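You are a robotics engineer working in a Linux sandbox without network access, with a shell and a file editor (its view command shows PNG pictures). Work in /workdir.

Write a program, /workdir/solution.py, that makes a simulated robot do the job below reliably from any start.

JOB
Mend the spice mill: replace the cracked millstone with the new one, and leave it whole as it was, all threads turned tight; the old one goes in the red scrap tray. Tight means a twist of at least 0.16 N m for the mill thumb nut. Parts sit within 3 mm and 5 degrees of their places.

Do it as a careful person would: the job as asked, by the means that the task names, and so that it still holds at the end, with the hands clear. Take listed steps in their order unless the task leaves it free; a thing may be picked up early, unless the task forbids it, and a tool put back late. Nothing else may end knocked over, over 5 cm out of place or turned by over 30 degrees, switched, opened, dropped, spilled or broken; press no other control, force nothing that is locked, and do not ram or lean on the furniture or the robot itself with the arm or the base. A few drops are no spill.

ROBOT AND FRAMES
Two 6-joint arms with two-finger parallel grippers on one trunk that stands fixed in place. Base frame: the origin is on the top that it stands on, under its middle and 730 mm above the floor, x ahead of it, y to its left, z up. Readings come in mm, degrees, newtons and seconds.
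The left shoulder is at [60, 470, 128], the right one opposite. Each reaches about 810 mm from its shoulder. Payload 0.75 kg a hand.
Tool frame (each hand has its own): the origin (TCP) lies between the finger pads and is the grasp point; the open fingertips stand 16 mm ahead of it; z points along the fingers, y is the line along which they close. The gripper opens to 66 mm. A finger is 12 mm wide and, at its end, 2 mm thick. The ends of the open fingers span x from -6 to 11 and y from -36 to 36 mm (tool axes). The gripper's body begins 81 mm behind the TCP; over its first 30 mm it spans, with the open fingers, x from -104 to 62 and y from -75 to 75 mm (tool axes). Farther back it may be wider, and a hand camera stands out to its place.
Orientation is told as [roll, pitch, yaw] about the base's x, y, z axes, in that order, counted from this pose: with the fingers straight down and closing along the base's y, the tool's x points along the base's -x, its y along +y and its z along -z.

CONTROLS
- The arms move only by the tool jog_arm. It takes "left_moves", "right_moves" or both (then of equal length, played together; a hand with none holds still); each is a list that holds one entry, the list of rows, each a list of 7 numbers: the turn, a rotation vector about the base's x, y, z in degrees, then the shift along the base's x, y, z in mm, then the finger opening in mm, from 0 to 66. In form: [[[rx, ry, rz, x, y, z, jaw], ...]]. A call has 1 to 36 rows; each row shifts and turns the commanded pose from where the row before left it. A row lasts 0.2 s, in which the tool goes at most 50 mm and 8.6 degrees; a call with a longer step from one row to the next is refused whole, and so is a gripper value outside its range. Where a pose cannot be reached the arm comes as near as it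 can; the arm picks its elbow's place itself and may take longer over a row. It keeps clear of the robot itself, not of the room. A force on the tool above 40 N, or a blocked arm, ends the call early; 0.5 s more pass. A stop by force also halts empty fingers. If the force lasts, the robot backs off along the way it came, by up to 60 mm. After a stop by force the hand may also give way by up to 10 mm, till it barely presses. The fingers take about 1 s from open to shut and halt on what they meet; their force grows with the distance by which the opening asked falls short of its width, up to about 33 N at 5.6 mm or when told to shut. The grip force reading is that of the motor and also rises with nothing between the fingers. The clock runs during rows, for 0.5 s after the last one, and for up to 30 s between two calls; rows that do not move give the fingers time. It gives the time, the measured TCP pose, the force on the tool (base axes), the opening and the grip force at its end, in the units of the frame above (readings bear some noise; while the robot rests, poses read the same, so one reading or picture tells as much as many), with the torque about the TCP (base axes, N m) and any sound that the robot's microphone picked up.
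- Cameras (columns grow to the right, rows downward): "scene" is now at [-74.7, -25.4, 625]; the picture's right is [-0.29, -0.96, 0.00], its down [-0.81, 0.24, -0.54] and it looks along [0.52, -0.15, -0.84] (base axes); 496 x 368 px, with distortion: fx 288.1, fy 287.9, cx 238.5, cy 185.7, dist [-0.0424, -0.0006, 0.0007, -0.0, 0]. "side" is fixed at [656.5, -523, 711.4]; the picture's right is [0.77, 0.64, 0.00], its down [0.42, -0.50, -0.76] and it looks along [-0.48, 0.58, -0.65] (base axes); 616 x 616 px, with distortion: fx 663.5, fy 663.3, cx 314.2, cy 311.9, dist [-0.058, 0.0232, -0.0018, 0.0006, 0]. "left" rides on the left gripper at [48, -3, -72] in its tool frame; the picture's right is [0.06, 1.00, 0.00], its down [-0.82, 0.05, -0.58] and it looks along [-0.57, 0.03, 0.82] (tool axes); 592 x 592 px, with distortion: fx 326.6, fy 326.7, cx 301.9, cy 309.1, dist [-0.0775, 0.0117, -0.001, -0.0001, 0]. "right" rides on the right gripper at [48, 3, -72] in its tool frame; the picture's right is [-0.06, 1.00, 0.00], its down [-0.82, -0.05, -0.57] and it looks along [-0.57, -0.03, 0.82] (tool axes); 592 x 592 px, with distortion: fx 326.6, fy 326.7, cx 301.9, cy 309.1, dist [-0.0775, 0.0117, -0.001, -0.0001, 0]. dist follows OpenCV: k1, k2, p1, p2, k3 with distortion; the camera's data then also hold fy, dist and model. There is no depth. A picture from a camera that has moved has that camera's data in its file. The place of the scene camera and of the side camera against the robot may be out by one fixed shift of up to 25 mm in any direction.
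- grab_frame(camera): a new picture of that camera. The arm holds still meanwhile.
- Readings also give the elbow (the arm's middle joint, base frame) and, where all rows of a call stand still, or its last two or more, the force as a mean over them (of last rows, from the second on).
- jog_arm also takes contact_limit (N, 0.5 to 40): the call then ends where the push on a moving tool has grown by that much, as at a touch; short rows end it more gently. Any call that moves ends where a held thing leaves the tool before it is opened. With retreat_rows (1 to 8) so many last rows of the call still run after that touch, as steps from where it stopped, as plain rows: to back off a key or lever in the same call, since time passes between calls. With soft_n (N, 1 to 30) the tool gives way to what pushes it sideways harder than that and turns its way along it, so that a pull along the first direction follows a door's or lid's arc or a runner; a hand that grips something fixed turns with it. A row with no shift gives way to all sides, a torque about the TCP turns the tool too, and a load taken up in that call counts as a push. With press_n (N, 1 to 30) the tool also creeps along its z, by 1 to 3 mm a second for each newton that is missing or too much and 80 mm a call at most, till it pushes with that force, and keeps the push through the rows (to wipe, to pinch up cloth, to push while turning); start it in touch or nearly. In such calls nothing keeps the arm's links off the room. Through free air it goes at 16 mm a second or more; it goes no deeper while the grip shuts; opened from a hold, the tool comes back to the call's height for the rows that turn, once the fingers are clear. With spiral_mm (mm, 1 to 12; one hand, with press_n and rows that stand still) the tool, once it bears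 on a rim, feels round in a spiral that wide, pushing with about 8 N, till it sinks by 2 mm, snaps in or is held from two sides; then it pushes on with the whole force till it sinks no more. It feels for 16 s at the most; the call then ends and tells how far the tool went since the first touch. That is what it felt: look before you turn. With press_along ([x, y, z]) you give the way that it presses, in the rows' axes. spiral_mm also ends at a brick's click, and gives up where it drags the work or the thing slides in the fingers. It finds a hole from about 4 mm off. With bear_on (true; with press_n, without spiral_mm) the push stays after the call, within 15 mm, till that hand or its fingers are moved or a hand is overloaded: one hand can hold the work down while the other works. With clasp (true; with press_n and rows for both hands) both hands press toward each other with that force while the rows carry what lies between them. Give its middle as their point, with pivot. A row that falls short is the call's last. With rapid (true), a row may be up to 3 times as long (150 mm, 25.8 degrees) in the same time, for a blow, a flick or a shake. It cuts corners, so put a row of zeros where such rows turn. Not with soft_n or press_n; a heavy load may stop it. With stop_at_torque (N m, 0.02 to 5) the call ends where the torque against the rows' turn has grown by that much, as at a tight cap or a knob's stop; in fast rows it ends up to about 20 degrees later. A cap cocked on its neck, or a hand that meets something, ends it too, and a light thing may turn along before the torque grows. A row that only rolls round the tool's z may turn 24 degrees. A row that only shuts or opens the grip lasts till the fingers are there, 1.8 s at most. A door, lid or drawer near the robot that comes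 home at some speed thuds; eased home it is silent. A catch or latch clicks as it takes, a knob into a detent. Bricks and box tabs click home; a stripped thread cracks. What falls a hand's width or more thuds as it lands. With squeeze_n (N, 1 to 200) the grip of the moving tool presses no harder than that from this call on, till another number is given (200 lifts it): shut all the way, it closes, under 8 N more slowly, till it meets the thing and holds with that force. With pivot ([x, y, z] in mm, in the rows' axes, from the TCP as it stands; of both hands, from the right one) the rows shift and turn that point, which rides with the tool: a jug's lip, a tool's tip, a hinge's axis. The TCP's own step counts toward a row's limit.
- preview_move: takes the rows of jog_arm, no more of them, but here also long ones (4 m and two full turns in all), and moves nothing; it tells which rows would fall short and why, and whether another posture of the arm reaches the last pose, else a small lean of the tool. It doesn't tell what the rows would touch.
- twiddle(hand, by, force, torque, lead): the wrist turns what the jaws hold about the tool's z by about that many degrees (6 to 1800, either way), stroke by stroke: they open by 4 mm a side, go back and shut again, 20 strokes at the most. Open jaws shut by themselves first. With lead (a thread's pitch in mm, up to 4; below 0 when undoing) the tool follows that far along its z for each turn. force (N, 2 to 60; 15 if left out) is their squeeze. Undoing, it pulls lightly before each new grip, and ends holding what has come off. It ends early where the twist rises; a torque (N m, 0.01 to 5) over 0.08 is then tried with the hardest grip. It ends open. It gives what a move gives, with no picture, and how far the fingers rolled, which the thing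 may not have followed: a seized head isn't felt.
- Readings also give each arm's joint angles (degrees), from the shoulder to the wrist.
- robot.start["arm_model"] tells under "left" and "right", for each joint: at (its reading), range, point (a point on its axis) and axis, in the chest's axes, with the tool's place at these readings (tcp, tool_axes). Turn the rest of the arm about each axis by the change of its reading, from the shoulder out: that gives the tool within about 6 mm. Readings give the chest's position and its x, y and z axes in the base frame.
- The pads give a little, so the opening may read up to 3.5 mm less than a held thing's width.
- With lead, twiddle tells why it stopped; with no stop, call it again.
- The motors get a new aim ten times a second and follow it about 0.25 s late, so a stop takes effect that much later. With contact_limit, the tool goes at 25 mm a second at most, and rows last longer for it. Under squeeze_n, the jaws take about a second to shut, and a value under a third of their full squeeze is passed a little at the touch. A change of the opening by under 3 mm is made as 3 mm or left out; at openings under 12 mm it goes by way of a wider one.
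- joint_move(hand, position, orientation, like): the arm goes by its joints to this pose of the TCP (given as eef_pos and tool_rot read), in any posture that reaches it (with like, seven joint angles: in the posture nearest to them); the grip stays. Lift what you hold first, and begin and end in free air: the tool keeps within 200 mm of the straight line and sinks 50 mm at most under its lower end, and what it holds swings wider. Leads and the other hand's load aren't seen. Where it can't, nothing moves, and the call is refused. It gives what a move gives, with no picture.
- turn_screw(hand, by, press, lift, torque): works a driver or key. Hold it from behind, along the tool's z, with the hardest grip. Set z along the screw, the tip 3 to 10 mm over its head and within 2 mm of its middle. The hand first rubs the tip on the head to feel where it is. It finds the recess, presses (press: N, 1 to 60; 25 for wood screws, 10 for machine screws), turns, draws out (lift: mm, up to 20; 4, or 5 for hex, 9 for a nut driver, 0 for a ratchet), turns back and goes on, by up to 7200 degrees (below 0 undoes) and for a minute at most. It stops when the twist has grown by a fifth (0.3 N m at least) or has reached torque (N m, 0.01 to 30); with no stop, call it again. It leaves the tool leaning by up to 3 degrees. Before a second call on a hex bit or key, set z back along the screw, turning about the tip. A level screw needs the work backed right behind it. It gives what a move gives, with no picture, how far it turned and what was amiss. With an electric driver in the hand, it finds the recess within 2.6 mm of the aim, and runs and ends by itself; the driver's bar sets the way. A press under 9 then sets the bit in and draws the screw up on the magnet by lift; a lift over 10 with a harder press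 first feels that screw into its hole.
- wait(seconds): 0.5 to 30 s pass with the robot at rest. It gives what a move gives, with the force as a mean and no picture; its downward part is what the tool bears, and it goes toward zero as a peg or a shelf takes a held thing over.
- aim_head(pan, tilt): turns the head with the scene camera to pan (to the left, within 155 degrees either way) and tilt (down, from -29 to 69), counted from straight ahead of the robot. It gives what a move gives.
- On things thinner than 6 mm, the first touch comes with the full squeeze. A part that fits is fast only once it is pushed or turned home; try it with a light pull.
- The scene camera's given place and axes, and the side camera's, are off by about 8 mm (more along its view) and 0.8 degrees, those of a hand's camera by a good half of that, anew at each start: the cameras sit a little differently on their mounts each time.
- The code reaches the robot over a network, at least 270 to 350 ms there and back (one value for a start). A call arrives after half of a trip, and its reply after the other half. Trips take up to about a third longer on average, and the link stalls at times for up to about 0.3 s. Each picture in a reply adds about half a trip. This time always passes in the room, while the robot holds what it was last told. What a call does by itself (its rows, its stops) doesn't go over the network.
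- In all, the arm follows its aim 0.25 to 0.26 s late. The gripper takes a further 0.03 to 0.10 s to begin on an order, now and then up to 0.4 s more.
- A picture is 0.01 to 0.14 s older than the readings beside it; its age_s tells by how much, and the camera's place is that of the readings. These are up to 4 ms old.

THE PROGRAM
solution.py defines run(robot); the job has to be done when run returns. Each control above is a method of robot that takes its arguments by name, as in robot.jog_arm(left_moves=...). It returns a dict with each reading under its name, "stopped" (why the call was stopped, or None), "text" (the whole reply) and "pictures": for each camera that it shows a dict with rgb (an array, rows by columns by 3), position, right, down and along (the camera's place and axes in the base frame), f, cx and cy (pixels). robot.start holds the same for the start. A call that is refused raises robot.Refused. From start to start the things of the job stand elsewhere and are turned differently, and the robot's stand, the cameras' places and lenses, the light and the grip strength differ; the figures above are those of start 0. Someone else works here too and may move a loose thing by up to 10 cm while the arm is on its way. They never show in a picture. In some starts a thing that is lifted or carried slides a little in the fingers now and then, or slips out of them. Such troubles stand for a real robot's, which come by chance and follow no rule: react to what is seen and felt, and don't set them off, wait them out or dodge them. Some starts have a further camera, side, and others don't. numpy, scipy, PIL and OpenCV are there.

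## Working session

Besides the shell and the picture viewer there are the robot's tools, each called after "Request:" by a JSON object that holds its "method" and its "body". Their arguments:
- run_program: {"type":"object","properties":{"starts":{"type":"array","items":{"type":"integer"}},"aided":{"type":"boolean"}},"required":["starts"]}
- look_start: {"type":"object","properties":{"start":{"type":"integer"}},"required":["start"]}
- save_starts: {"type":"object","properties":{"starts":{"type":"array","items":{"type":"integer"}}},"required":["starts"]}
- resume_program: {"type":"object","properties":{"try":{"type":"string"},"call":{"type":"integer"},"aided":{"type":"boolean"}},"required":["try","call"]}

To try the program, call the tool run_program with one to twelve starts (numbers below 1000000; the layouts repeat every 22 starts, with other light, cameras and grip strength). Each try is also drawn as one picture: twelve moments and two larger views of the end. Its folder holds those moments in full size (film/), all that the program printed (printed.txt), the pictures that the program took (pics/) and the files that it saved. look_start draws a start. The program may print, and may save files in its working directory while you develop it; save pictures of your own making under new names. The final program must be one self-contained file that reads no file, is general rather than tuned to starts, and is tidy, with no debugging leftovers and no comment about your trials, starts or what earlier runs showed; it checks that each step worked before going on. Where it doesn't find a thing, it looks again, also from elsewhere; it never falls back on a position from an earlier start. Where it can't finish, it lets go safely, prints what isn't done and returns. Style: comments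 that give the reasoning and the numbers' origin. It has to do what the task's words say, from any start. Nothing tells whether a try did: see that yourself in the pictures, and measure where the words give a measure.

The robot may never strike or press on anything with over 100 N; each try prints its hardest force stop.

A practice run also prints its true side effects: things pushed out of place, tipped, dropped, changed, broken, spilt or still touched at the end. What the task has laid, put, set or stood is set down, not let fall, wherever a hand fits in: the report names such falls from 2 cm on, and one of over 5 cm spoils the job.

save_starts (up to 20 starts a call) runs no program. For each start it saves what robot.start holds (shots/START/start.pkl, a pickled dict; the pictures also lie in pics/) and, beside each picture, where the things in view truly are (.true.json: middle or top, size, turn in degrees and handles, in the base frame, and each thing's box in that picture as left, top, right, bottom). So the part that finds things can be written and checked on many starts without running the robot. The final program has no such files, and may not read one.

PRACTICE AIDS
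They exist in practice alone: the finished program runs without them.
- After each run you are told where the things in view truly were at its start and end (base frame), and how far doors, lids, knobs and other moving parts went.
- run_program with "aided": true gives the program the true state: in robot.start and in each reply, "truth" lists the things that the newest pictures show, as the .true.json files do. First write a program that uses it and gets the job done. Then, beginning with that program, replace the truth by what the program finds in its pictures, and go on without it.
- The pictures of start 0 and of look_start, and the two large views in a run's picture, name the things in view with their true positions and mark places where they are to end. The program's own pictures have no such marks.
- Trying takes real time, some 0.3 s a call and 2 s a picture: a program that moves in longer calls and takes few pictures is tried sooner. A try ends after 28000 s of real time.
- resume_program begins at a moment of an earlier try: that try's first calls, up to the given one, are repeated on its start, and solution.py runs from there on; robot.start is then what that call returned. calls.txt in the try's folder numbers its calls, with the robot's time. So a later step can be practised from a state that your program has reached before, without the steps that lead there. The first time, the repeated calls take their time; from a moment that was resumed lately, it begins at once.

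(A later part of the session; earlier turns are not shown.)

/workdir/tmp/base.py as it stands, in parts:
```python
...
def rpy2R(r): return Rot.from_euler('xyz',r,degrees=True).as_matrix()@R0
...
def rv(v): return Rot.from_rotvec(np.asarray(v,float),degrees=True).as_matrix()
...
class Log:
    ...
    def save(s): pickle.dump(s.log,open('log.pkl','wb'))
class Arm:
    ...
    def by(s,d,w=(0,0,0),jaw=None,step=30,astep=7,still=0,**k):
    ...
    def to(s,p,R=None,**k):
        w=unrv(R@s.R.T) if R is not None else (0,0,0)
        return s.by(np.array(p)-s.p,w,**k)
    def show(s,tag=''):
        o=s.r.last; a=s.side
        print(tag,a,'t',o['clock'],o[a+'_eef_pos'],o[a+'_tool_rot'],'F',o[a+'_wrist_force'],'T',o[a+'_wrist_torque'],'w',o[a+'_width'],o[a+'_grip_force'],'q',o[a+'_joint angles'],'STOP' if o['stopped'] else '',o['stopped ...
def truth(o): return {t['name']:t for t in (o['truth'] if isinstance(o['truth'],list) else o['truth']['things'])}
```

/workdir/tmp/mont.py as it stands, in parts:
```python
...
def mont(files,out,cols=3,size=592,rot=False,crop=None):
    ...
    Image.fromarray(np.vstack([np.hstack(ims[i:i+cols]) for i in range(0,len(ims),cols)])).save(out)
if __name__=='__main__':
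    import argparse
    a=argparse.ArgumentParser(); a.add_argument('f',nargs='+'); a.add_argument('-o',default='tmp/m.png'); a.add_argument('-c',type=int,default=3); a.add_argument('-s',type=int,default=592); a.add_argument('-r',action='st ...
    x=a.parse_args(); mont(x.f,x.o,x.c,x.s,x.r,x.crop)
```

View /workdir/tmp/m1.png

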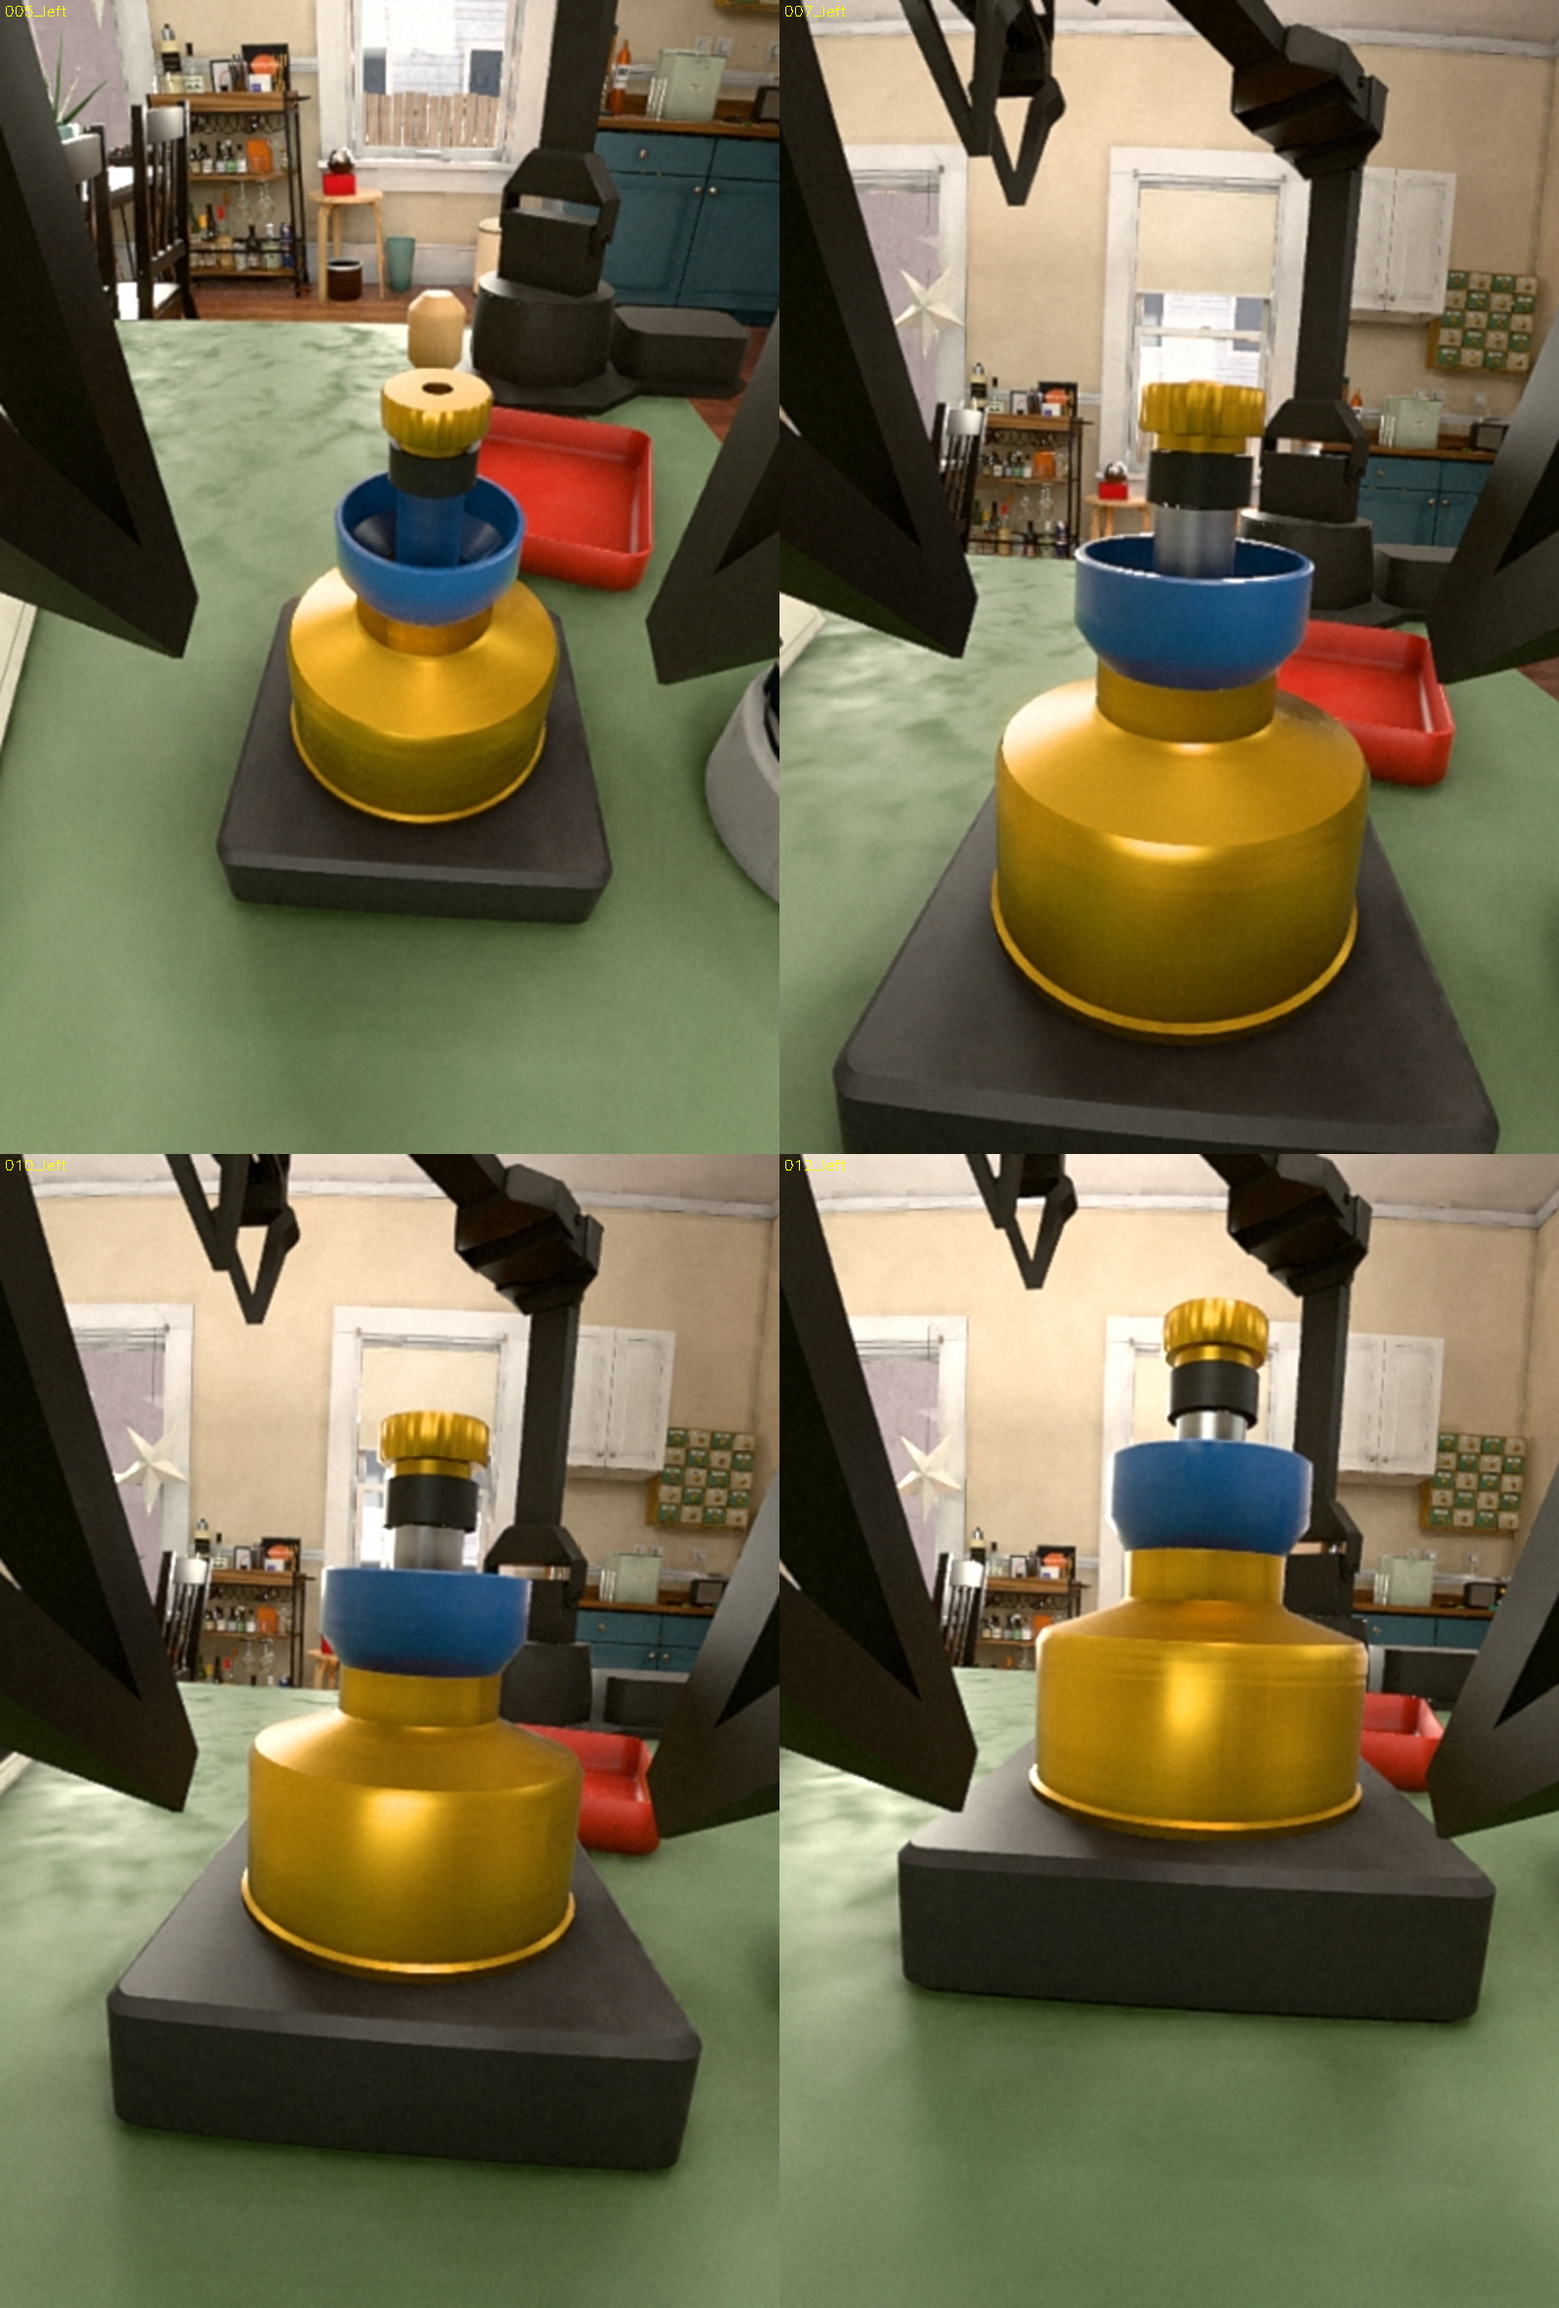

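```bash
cd /workdir; cat > tmp/vis0.py <<'E'
import numpy as np, cv2, pickle
from scipy.spatial.transform import Rotation as Rot
from scipy.ndimage import map_coordinates
from scipy.optimize import least_squares
from base import *
class Cam:
    def __init__(s,pic):
        s.rgb=pic['rgb']; s.f=np.array([pic['f'],pic.get('fy',pic['f'])]); s.c=np.array([pic['cx'],pic['cy']]); s.k=np.array(pic.get('dist',np.zeros(5)),float)
        s.p=np.array(pic['position'],float); R=np.column_stack([pic['right'],pic['down'],pic['along']]); u,_,vt=np.linalg.svd(R); s.R=u@vt
        s.p0=s.p.copy(); s.R0=s.R.copy()
        s.img=cv2.GaussianBlur(np.sqrt(s.rgb.astype(np.float32)+4)*16,(0,0),0.7)
    def set(s,x): s.p=s.p0+x[:3]; s.R=rv(x[3:])@s.R0
    def proj(s,P):
        Q=(np.asarray(P,float)-s.p)@s.R; z=np.maximum(Q[...,2],1); x=Q[...,0]/z; y=Q[...,1]/z
        r2=np.minimum(x*x+y*y,3); k1,k2,p1,p2,k3=s.k; g=1+r2*(k1+r2*(k2+r2*k3))
        return np.stack([x*g+2*p1*x*y+p2*(r2+2*x*x),y*g+p1*(r2+2*y*y)+2*p2*x*y],-1)*s.f+s.c
    def ray(s,uv):
        K=np.array([[s.f[0],0,s.c[0]],[0,s.f[1],s.c[1]],[0,0,1]])
        n=cv2.undistortPoints(np.asarray(uv,float).reshape(-1,1,2),K,s.k).reshape(-1,2)
        d=np.column_stack([n,np.ones(len(n))])@s.R.T
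        return d/np.linalg.norm(d,axis=1)[:,None]
    def onz(s,uv,z):
        d=s.ray(uv); return s.p+d*((z-s.p[2])/d[:,2])[:,None]
def ring(r,z,n=60,c=(0,0)):
    a=np.arange(n)*2*np.pi/n
    return np.column_stack([c[0]+r*np.cos(a),c[1]+r*np.sin(a),np.full(n,z)]),np.column_stack([-np.sin(a),np.cos(a),0*a])
def seg(a,b,n):
    a=np.array(a,float);b=np.array(b,float);t=(np.arange(n)+.5)/n
    return a+t[:,None]*(b-a),np.tile((b-a)/np.linalg.norm(b-a),(n,1))
def limbs(r0,z0,r1,z1,eye,n=6,c=(0,0)):
    e=eye-np.array([c[0],c[1],0]); k=(r1-r0)/(z1-z0); d=np.hypot(e[0],e[1]); v=(r0+k*(e[2]-z0))/d
    ok=abs(v)<1; v=np.clip(v,-1,1); out=[]
    for sg in (1,-1):
        a=np.arctan2(e[1],e[0])+sg*np.arccos(v); u=np.array([np.cos(a),np.sin(a)])
        P,T=seg([*(c+r0*u),z0],[*(c+r1*u),z1],n)
        out.append((P,T))
    return np.vstack([o[0] for o in out]),np.vstack([o[1] for o in out]),ok
def search(cam,uv,nrm,reach):
    t=np.arange(-reach-1,reach+1.01,0.5)
    pts=uv[:,None]+t[None,:,None]*nrm[:,None]
    tang=nrm[:,::-1]*[1,-1]
    prof=sum(cv2.remap(cam.img,(pts+k*tang[:,None]).astype(np.float32),None,cv2.INTER_LINEAR) for k in(-1,0,1))/3
    g=np.linalg.norm(prof[:,2:]-prof[:,:-2],axis=2); t=t[1:-1]
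    pk=np.zeros_like(g,bool); pk[:,1:-1]=(g[:,1:-1]>=g[:,2:])&(g[:,1:-1]>g[:,:-2])
    sc=np.where(pk,np.sqrt(g)*np.exp(-.5*(t/(reach*.8))**2),0); i=np.clip(sc.argmax(1),1,len(t)-2); n=np.arange(len(uv))
    a,b,c=g[n,i-1],g[n,i],g[n,i+1]
    return t[i]+0.5*np.clip(0.5*(a-c)/np.minimum(a-2*b+c,-1e-6),-1,1), np.where(sc.max(1)>0,b,0)
def draw(cam,uv,ok=None,zoom=2):
    im=cv2.resize(cam.rgb,None,fx=zoom,fy=zoom,interpolation=cv2.INTER_CUBIC)
    for i,p in enumerate(uv):
        cv2.circle(im,tuple(np.round(((p+.5)*zoom-.5)*8).astype(int)),8,(0,255,0) if ok is None or ok[i] else (255,0,255),-1,cv2.LINE_AA,3)
    return im
def frames(run,cam=None):
    L=pickle.load(open(f'runs/{run}/log.pkl','rb')); out=[]; last=None
    for i,(n,k,o) in enumerate(L):
        if 'left_eef_pos' in o: last=o
        if n=='grab_frame' and (cam is None or k['camera']==cam): out.append(dict(i=i,cam=k['camera'],pic=o['pictures'][k['camera']],read=last,truth=o.get('truth')))
    return out
E
cat > tmp/geo1.py <<'E'
import sys; sys.path.insert(0,'tmp')
from vis0 import *
from mont import mont
G=dict(bh=66,bz=31,bt=34,bth=63,fl=49.5,flz=36.5,hr=47.5,hz=75,nr=23,nz=88,ntop=102,pr=29,pz=112,pin=27,ptop=128,sr=9.5,cr=13,cz0=137,cz1=151,ur=15,uz0=157,utr=14,utop=168,ub=4.2)
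def inside(P,g):
    r=np.hypot(P[...,0],P[...,1]); z=P[...,2]
    R=np.interp(z,[34,g['flz'],g['flz']+.01,g['hz'],g['nz'],g['ntop'],g['pz'],g['ptop']],[g['fl'],g['fl'],g['hr'],g['hr'],g['nr'],g['nr'],g['pr'],g['pr']],left=0,right=0)
    m=(r<R-.4)&~((z>112)&(r<g['pin']+.4))&(z<127.7)
    m|=(np.abs(P[...,:2]).max(-1)<np.interp(z,[g['bz'],g['bt']],[g['bh'],g['bth']])-.4)&(z<g['bt']-.4)
    m|=(z<167.7)&(z>100)&(r<np.interp(z,[136.9,137,151,151.1,156.9,157,166.5,168],[g['sr'],g['cr'],g['cr'],11,11,15,15,14])-.4)
    m|=(P[...,0]>0)&(P[...,0]<76)&(abs(P[...,1])<9)&(abs(z-146)<5)
    m|=(np.hypot(P[...,0]-65,P[...,1])<11)&(z>146)&(z<179)
    return m
def edges(g,eye):
    E=[];ok=[]
    def add(P,T,o=True): E.append((P,T)); ok.append(np.full(len(P),o))
    for r,z,n in ((g['fl'],g['flz'],60),(g['hr'],g['hz'],60),(g['nr'],g['nz'],40),(g['nr'],g['ntop'],40),(g['pr'],g['ptop'],50),(g['pin'],g['ptop'],50),(g['cr'],g['cz0'],24),(g['utr'],g['utop'],36),(g['ub'],g['utop'],16)): add(*ring(r,z,n))
    for a in ((g['hr'],38,g['hr'],g['hz']),(g['hr'],g['hz'],g['nr'],g['nz']),(g['nr'],g['nz'],g['nr'],g['ntop']),(g['nr'],g['ntop'],g['pr'],g['pz']),(g['pr'],g['pz'],g['pr'],g['ptop']),(g['sr'],120,g['sr'],137),(g['cr'],138,g['cr'],150),(g['ur'],158,g['ur'],166)): add(*limbs(*a,eye))
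    for k in range(4):
        Q=rv([0,0,90*k]); e=Q.T@eye
        for h,z,o in ((g['bh'],0,e[0]>66),(g['bh'],g['bz'],e[0]>66 or (e[0]-66)*(g['bt']-g['bz'])+(e[2]-g['bz'])*(g['bh']-g['bth'])>0),(g['bth'],g['bt'],True)):
            P,T=seg([h,-55,z],[h,55,z],14); add(P@Q.T,T@Q.T,o)
    return np.vstack([e[0] for e in E]),np.vstack([e[1] for e in E]),np.concatenate(ok)
M=np.array([171,-23,0.]); Q=rv([0,0,-91])
def model(cam,g):
    eye=Q.T@(cam.p-M); P,T,ok=edges(g,eye); return P,T,ok,eye
FING=[np.array([[0,0],[0,0]])]
def fmask():
    m=np.zeros((592,592),np.uint8)
    cv2.fillPoly(m,[np.array([[0,320],[185,235],[215,250],[215,290],[135,592],[0,592]]),np.array([[592,290],[420,230],[390,255],[390,295],[480,592],[592,592]])],1)
    return m
FM=fmask()
def match(cam,g,reach):
    P,T,ok,eye=model(cam,g)
    d=eye-P; d/=np.linalg.norm(d,axis=1)[:,None]; t=np.arange(1,min(150,np.linalg.norm(eye-[0,0,160])),1.)
    ok&=~inside(P[:,None]+t[None,:,None]*d[:,None],g).any(1)
    W=P@Q.T+M; uv=cam.proj(W); tt=cam.proj(W+T@Q.T*.1)-uv; tt/=np.linalg.norm(tt,axis=1)[:,None]+1e-9; nrm=tt[:,::-1]*[1,-1]
    ok&=(uv>8).all(1)&(uv<584).all(1); ui=np.clip(uv.astype(int),0,591); ok&=FM[ui[:,1],ui[:,0]]==0
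    off,st=search(cam,uv,nrm,reach); vis=ok.copy(); ok&=st>5
    return ok,uv+off[:,None]*nrm,nrm,np.sqrt(np.minimum(st,25)/25),vis,off,uv
def res(cam,g,m):
    ok,tg,nrm,w=m[:4]; P=model(cam,g)[0][ok]
    return ((cam.proj(P@Q.T+M)-tg[ok])*nrm[ok]).sum(1)*w[ok]
def coarse(cam,g):
    ok,_,nrm,_,vis,_,uv=match(cam,g,3); uv=uv[vis]; nrm=nrm[vis]
    I=cv2.GaussianBlur(cam.img,(0,0),2); gx=cv2.Sobel(I,-1,1,0); gy=cv2.Sobel(I,-1,0,1); best=(0,0,0)
    for dx in range(-40,41,2):
        for dy in range(-40,41,2):
            u=np.clip((uv+[dx,dy]).astype(int),0,591); s=np.sqrt(np.linalg.norm(gx[u[:,1],u[:,0]]*nrm[:,:1]+gy[u[:,1],u[:,0]]*nrm[:,1:],axis=1)).sum()
            best=max(best,(s,dx,dy))
    return np.r_[0,0,0,cam.R@np.degrees([best[2]/cam.f[0],-best[1]/cam.f[0],0])]
def fit(cam,g,x=None):
    if x is None: x=coarse(cam,g)
    for reach in (12,8,6,4,3,2,2):
        cam.set(x); m=match(cam,g,reach)
        def f(x): cam.set(x); return res(cam,g,m)
        x=least_squares(f,x,loss='cauchy',f_scale=reach/4,max_nfev=8).x
    cam.set(x); return x
if __name__=='__main__':
    F=[f for f in frames('004_start10','left')]+frames('004_start10','right')[:1]+frames('003_start10','right')[4:]
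    C=[Cam(f['pic']) for f in F]; X=[fit(c,G) for c in C]
    keys=[k for k in G if k not in('bh','utop')]
    for it in range(6):
        ms=[match(c,G,[6,5,4,3,2,2][it]) for c in C]
        def f(v):
            g=dict(G,**dict(zip(keys,v))); out=[(v[:len(keys)]-[G[k] for k in keys])*.3]
            for i,c in enumerate(C): c.set(v[len(keys)+6*i:][:6]); out.append(res(c,g,ms[i]))
            return np.concatenate(out)
        s=least_squares(f,np.r_[[G[k] for k in keys],np.concatenate(X)],loss='cauchy',f_scale=.7,max_nfev=4); v=s.x; f(v)
        G.update(zip(keys,v)); X=list(v[len(keys):].reshape(-1,6))
    print({k:round(float(x),2) for k,x in G.items()}, np.median(abs(s.fun)))
    for f,x in zip(F,X): print(f['cam'],np.round(x,2))
    ims=[]
    for c in C:
        m=match(c,G,2); ims.append(draw(c,m[6][m[4]],(m[0]&(abs(m[5])<1))[m[4]])[::-1,::-1][:,250:950])
    mont([ims[i] for i in (0,1,3,4)],'tmp/m.png',4,500)
E
time python3 tmp/geo1.py
```

```text
{'bh': 66.0, 'bz': 30.37, 'bt': 34.25, 'bth': 63.44, 'fl': 49.7, 'flz': 36.53, 'hr': 47.63, 'hz': 76.34, 'nr': 23.21, 'nz': 89.01, 'ntop': 101.95, 'pr': 28.93, 'pz': 110.01, 'pin': 26.65, 'ptop': 127.69, 'sr': 9.93, 'cr': 12.52, 'cz0': 140.45, 'cz1': 151.0, 'ur': 14.9, 'uz0': 157.0, 'utr': 14.1, 'utop': 168.0, 'ub': 4.12} 0.33302020806206256
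left [ 9.85 -3.37 -7.23  1.95 -0.49 -0.27]
left [ 6.   -3.28 -2.03  2.91  0.11  0.51]
left [ 9.13 -3.39 -6.72  0.56  0.37 -0.81]
left [ 6.72 -2.99 -2.92  1.13 -0.28 -0.03]
right [ 5.38 -3.92 -0.46 -0.11  1.7  -0.49]
right [ 5.55 -3.43  0.12 -0.33  1.54 -0.53]
right [ 4.97 -4.01 -0.29 -0.13  1.77 -0.52]
right [ 4.62 -4.89 -1.26 -0.    2.01 -0.79]
right [ 2.89 -5.72 -1.38  0.18  2.03 -1.08]
real	0m28.906s
user	0m29.942s
sys	0m0.412s
```

View /workdir/tmp/m.png

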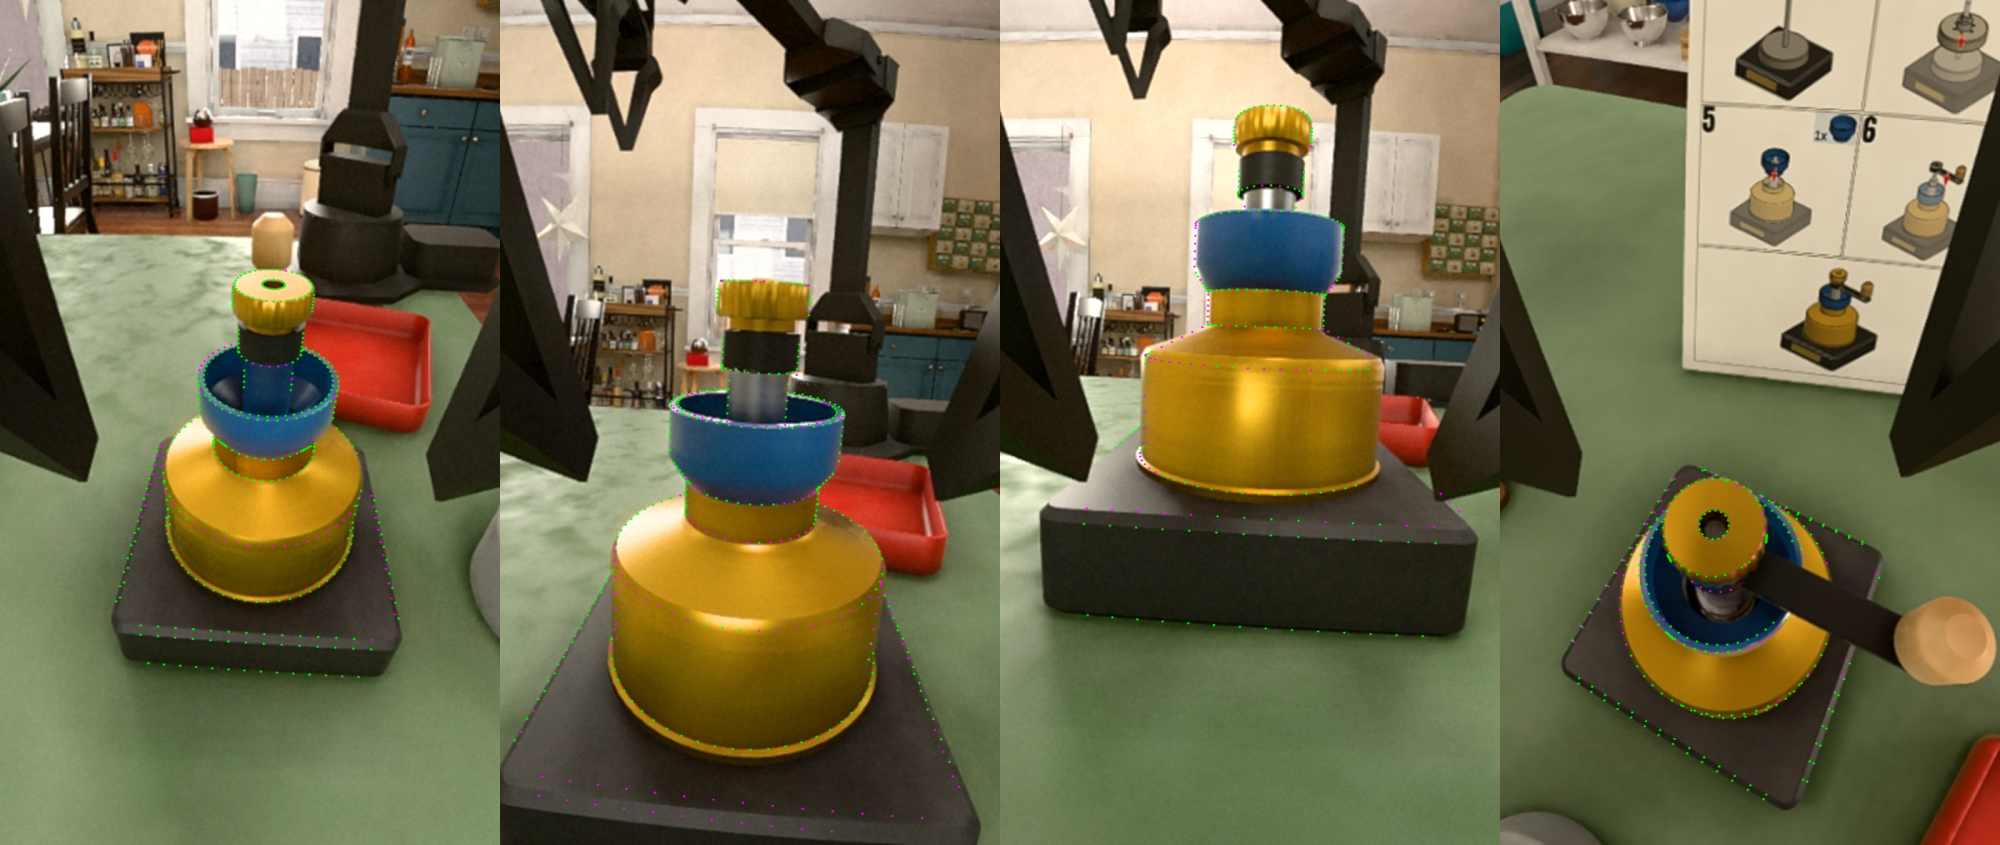

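```bash
cd /workdir; sed -i 's/hz=75,nr=23,nz=88/hz=79,nr=23,nz=89/; s/cz0=137/cz0=140/' tmp/geo1.py; cat >> tmp/geo1.py <<'E'
    x=X[4]
    for f in frames('004_start10','right'):
        c=Cam(f['pic']); x=fit(c,G,x); r=f['read']; p=np.array(r['right_eef_pos']); tp=c.p+rv(x[3:])@(p-c.p0)
        print(p,r['right_tool_rot'],np.round(x,2),'tcp err',np.round(tp-p,2),f['pic']['age_s'])
E
python3 tmp/geo1.py
```

```text
{'bh': 66.0, 'bz': 30.28, 'bt': 34.67, 'bth': 63.96, 'fl': 49.8, 'flz': 36.57, 'hr': 46.06, 'hz': 79.33, 'nr': 23.09, 'nz': 89.01, 'ntop': 101.95, 'pr': 28.93, 'pz': 110.63, 'pin': 26.62, 'ptop': 127.66, 'sr': 9.92, 'cr': 12.49, 'cz0': 140.46, 'cz1': 151.0, 'ur': 14.88, 'uz0': 157.0, 'utr': 14.06, 'utop': 168.0, 'ub': 4.11} 0.2794947732351145
left [ 9.79 -3.46 -7.14  1.99 -0.47 -0.24]
left [ 8.61 -3.02 -6.71  1.08  0.04 -0.49]
left [ 9.72 -3.4  -6.22  0.71  0.25 -0.98]
left [ 6.76 -3.09 -3.67  0.9  -0.21 -0.06]
right [ 5.45 -3.88 -0.58 -0.13  1.72 -0.48]
right [ 5.71 -3.31  0.2  -0.39  1.6  -0.53]
right [ 5.09 -3.95 -0.29 -0.15  1.82 -0.51]
right [ 4.63 -4.33 -1.46 -0.2   1.95 -0.66]
right [ 3.01 -5.12 -1.29  0.02  1.98 -0.98]
[173.1 -23.6 222.8] [0.5, 0.1, 29.6] [ 5.39 -3.88 -0.59 -0.12  1.7  -0.52] tcp err [ 3.44 -4.41 -1.87] 0.022
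[180.2 -20.7 222.6] [0.7, -0.1, 29.9] [ 5.08 -3.75 -0.61 -0.08  1.65 -0.56] tcp err [ 3.21 -4.26 -1.83] 0.051
[174.  -18.5 222.1] [0.6, -0.1, 30.0] [ 5.41 -3.93 -0.46 -0.11  1.71 -0.48] tcp err [ 3.44 -4.42 -1.73] 0.03
[162.7 -18.1 217.4] [0.1, 0.4, 30.1] [ 5.52 -3.87 -0.04 -0.16  1.76 -0.44] tcp err [ 3.45 -4.39 -1.36] 0.03
[170.7 -20.2 217.8] [0.1, 0.3, 29.9] [ 5.13 -3.96 -0.17 -0.12  1.72 -0.57] tcp err [ 3.16 -4.52 -1.44] 0.023
[173.4 -10.8 222.4] [0.6, -0.1, 29.9] [ 5.2  -4.32  0.09 -0.02  1.64 -0.51] tcp err [ 3.34 -4.71 -1.1 ] 0.039
[172.3 -17.1 215.3] [-0.2, 0.6, 29.9] [ 5.02 -3.8  -0.29 -0.12  1.71 -0.54] tcp err [ 3.05 -4.33 -1.55] 0.035
[172.8 -26.6 214.6] [-0.2, 0.6, 30.0] [ 5.06 -3.87 -0.24 -0.13  1.75 -0.62] tcp err [ 3.05 -4.47 -1.53] 0.022
[173.7 -21.3 222.1] [0.6, -0.2, 30.0] [ 5.21 -3.95 -0.41 -0.13  1.73 -0.47] tcp err [ 3.22 -4.46 -1.71] 0.035
[173.6 -20.4 232.8] [0.6, -0.2, 30.0] [ 5.12 -3.76 -0.32 -0.11  1.69 -0.51] tcp err [ 3.2  -4.26 -1.58] 0.031
[174.1 -19.2 223.9] [0.6, -0.1, 30.0] [ 5.31 -4.06 -0.23 -0.12  1.7  -0.56] tcp err [ 3.4  -4.62 -1.51] 0.05
[173.9 -18.6 211.9] [0.4, 0.1, 30.0] [ 4.99 -3.79 -0.18 -0.14  1.7  -0.6 ] tcp err [ 3.08 -4.39 -1.45] 0.02
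[173.3 -20.1 216.9] [0.1, 0.3, 30.0] [ 5.3  -3.76 -0.19 -0.14  1.72 -0.53] tcp err [ 3.32 -4.31 -1.48] 0.033
```

```bash
cd /workdir; cat > tmp/e3.py <<'E'
def run(robot):
    r=Log(robot)
    try:
        T=truth(r.start); m=np.array(T['spice mill base']['centre'])*[1,1,0]
        side='left' if m[1]>0 else 'right'; sg=1 if side=='left' else -1
        A=Arm(r,side); B=Arm(r,'right' if side=='left' else 'left')
        B.to([300,-400*sg,320])
        yaw0=-70*sg
        A.to([230,130*sg,280],rpy2R([0,0,yaw0]))
        A.to(m+[0,0,235],rpy2R([0,0,yaw0])); A.to(m+[0,0,235],rpy2R([0,0,yaw0]))
        for dy in (-90,45,45,45,45):
            A.by([0,0,0],[0,0,dy],astep=8.5,still=2); A.show(); r.grab_frame(camera=side)
        A.to(m+[0,0,235],rpy2R([0,0,yaw0]))
        for dx,dy,z,rx,ry in ((0,60,215,0,0),(40,40,260,10,0),(-20,50,230,-12,10),(0,80,200,0,-15),(30,100,230,15,15)):
            A.to(m+[dx,dy*sg,z],rv([rx,ry,0])@rpy2R([0,0,yaw0]),still=2); A.show(); r.grab_frame(camera=side)
        A.to([200,200*sg,230],rpy2R([0,0,yaw0]))
        A.to([230,330*sg,130],rpy2R([0,35,yaw0+0*sg]))
        for j in (66,50,35,20,0):
            A.by([0,0,0],jaw=j,still=2); A.show(); r.grab_frame(camera=side)
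    finally:
        r.save()
E
cat tmp/base.py tmp/e3.py > solution.py
```

```text
(no output)
```

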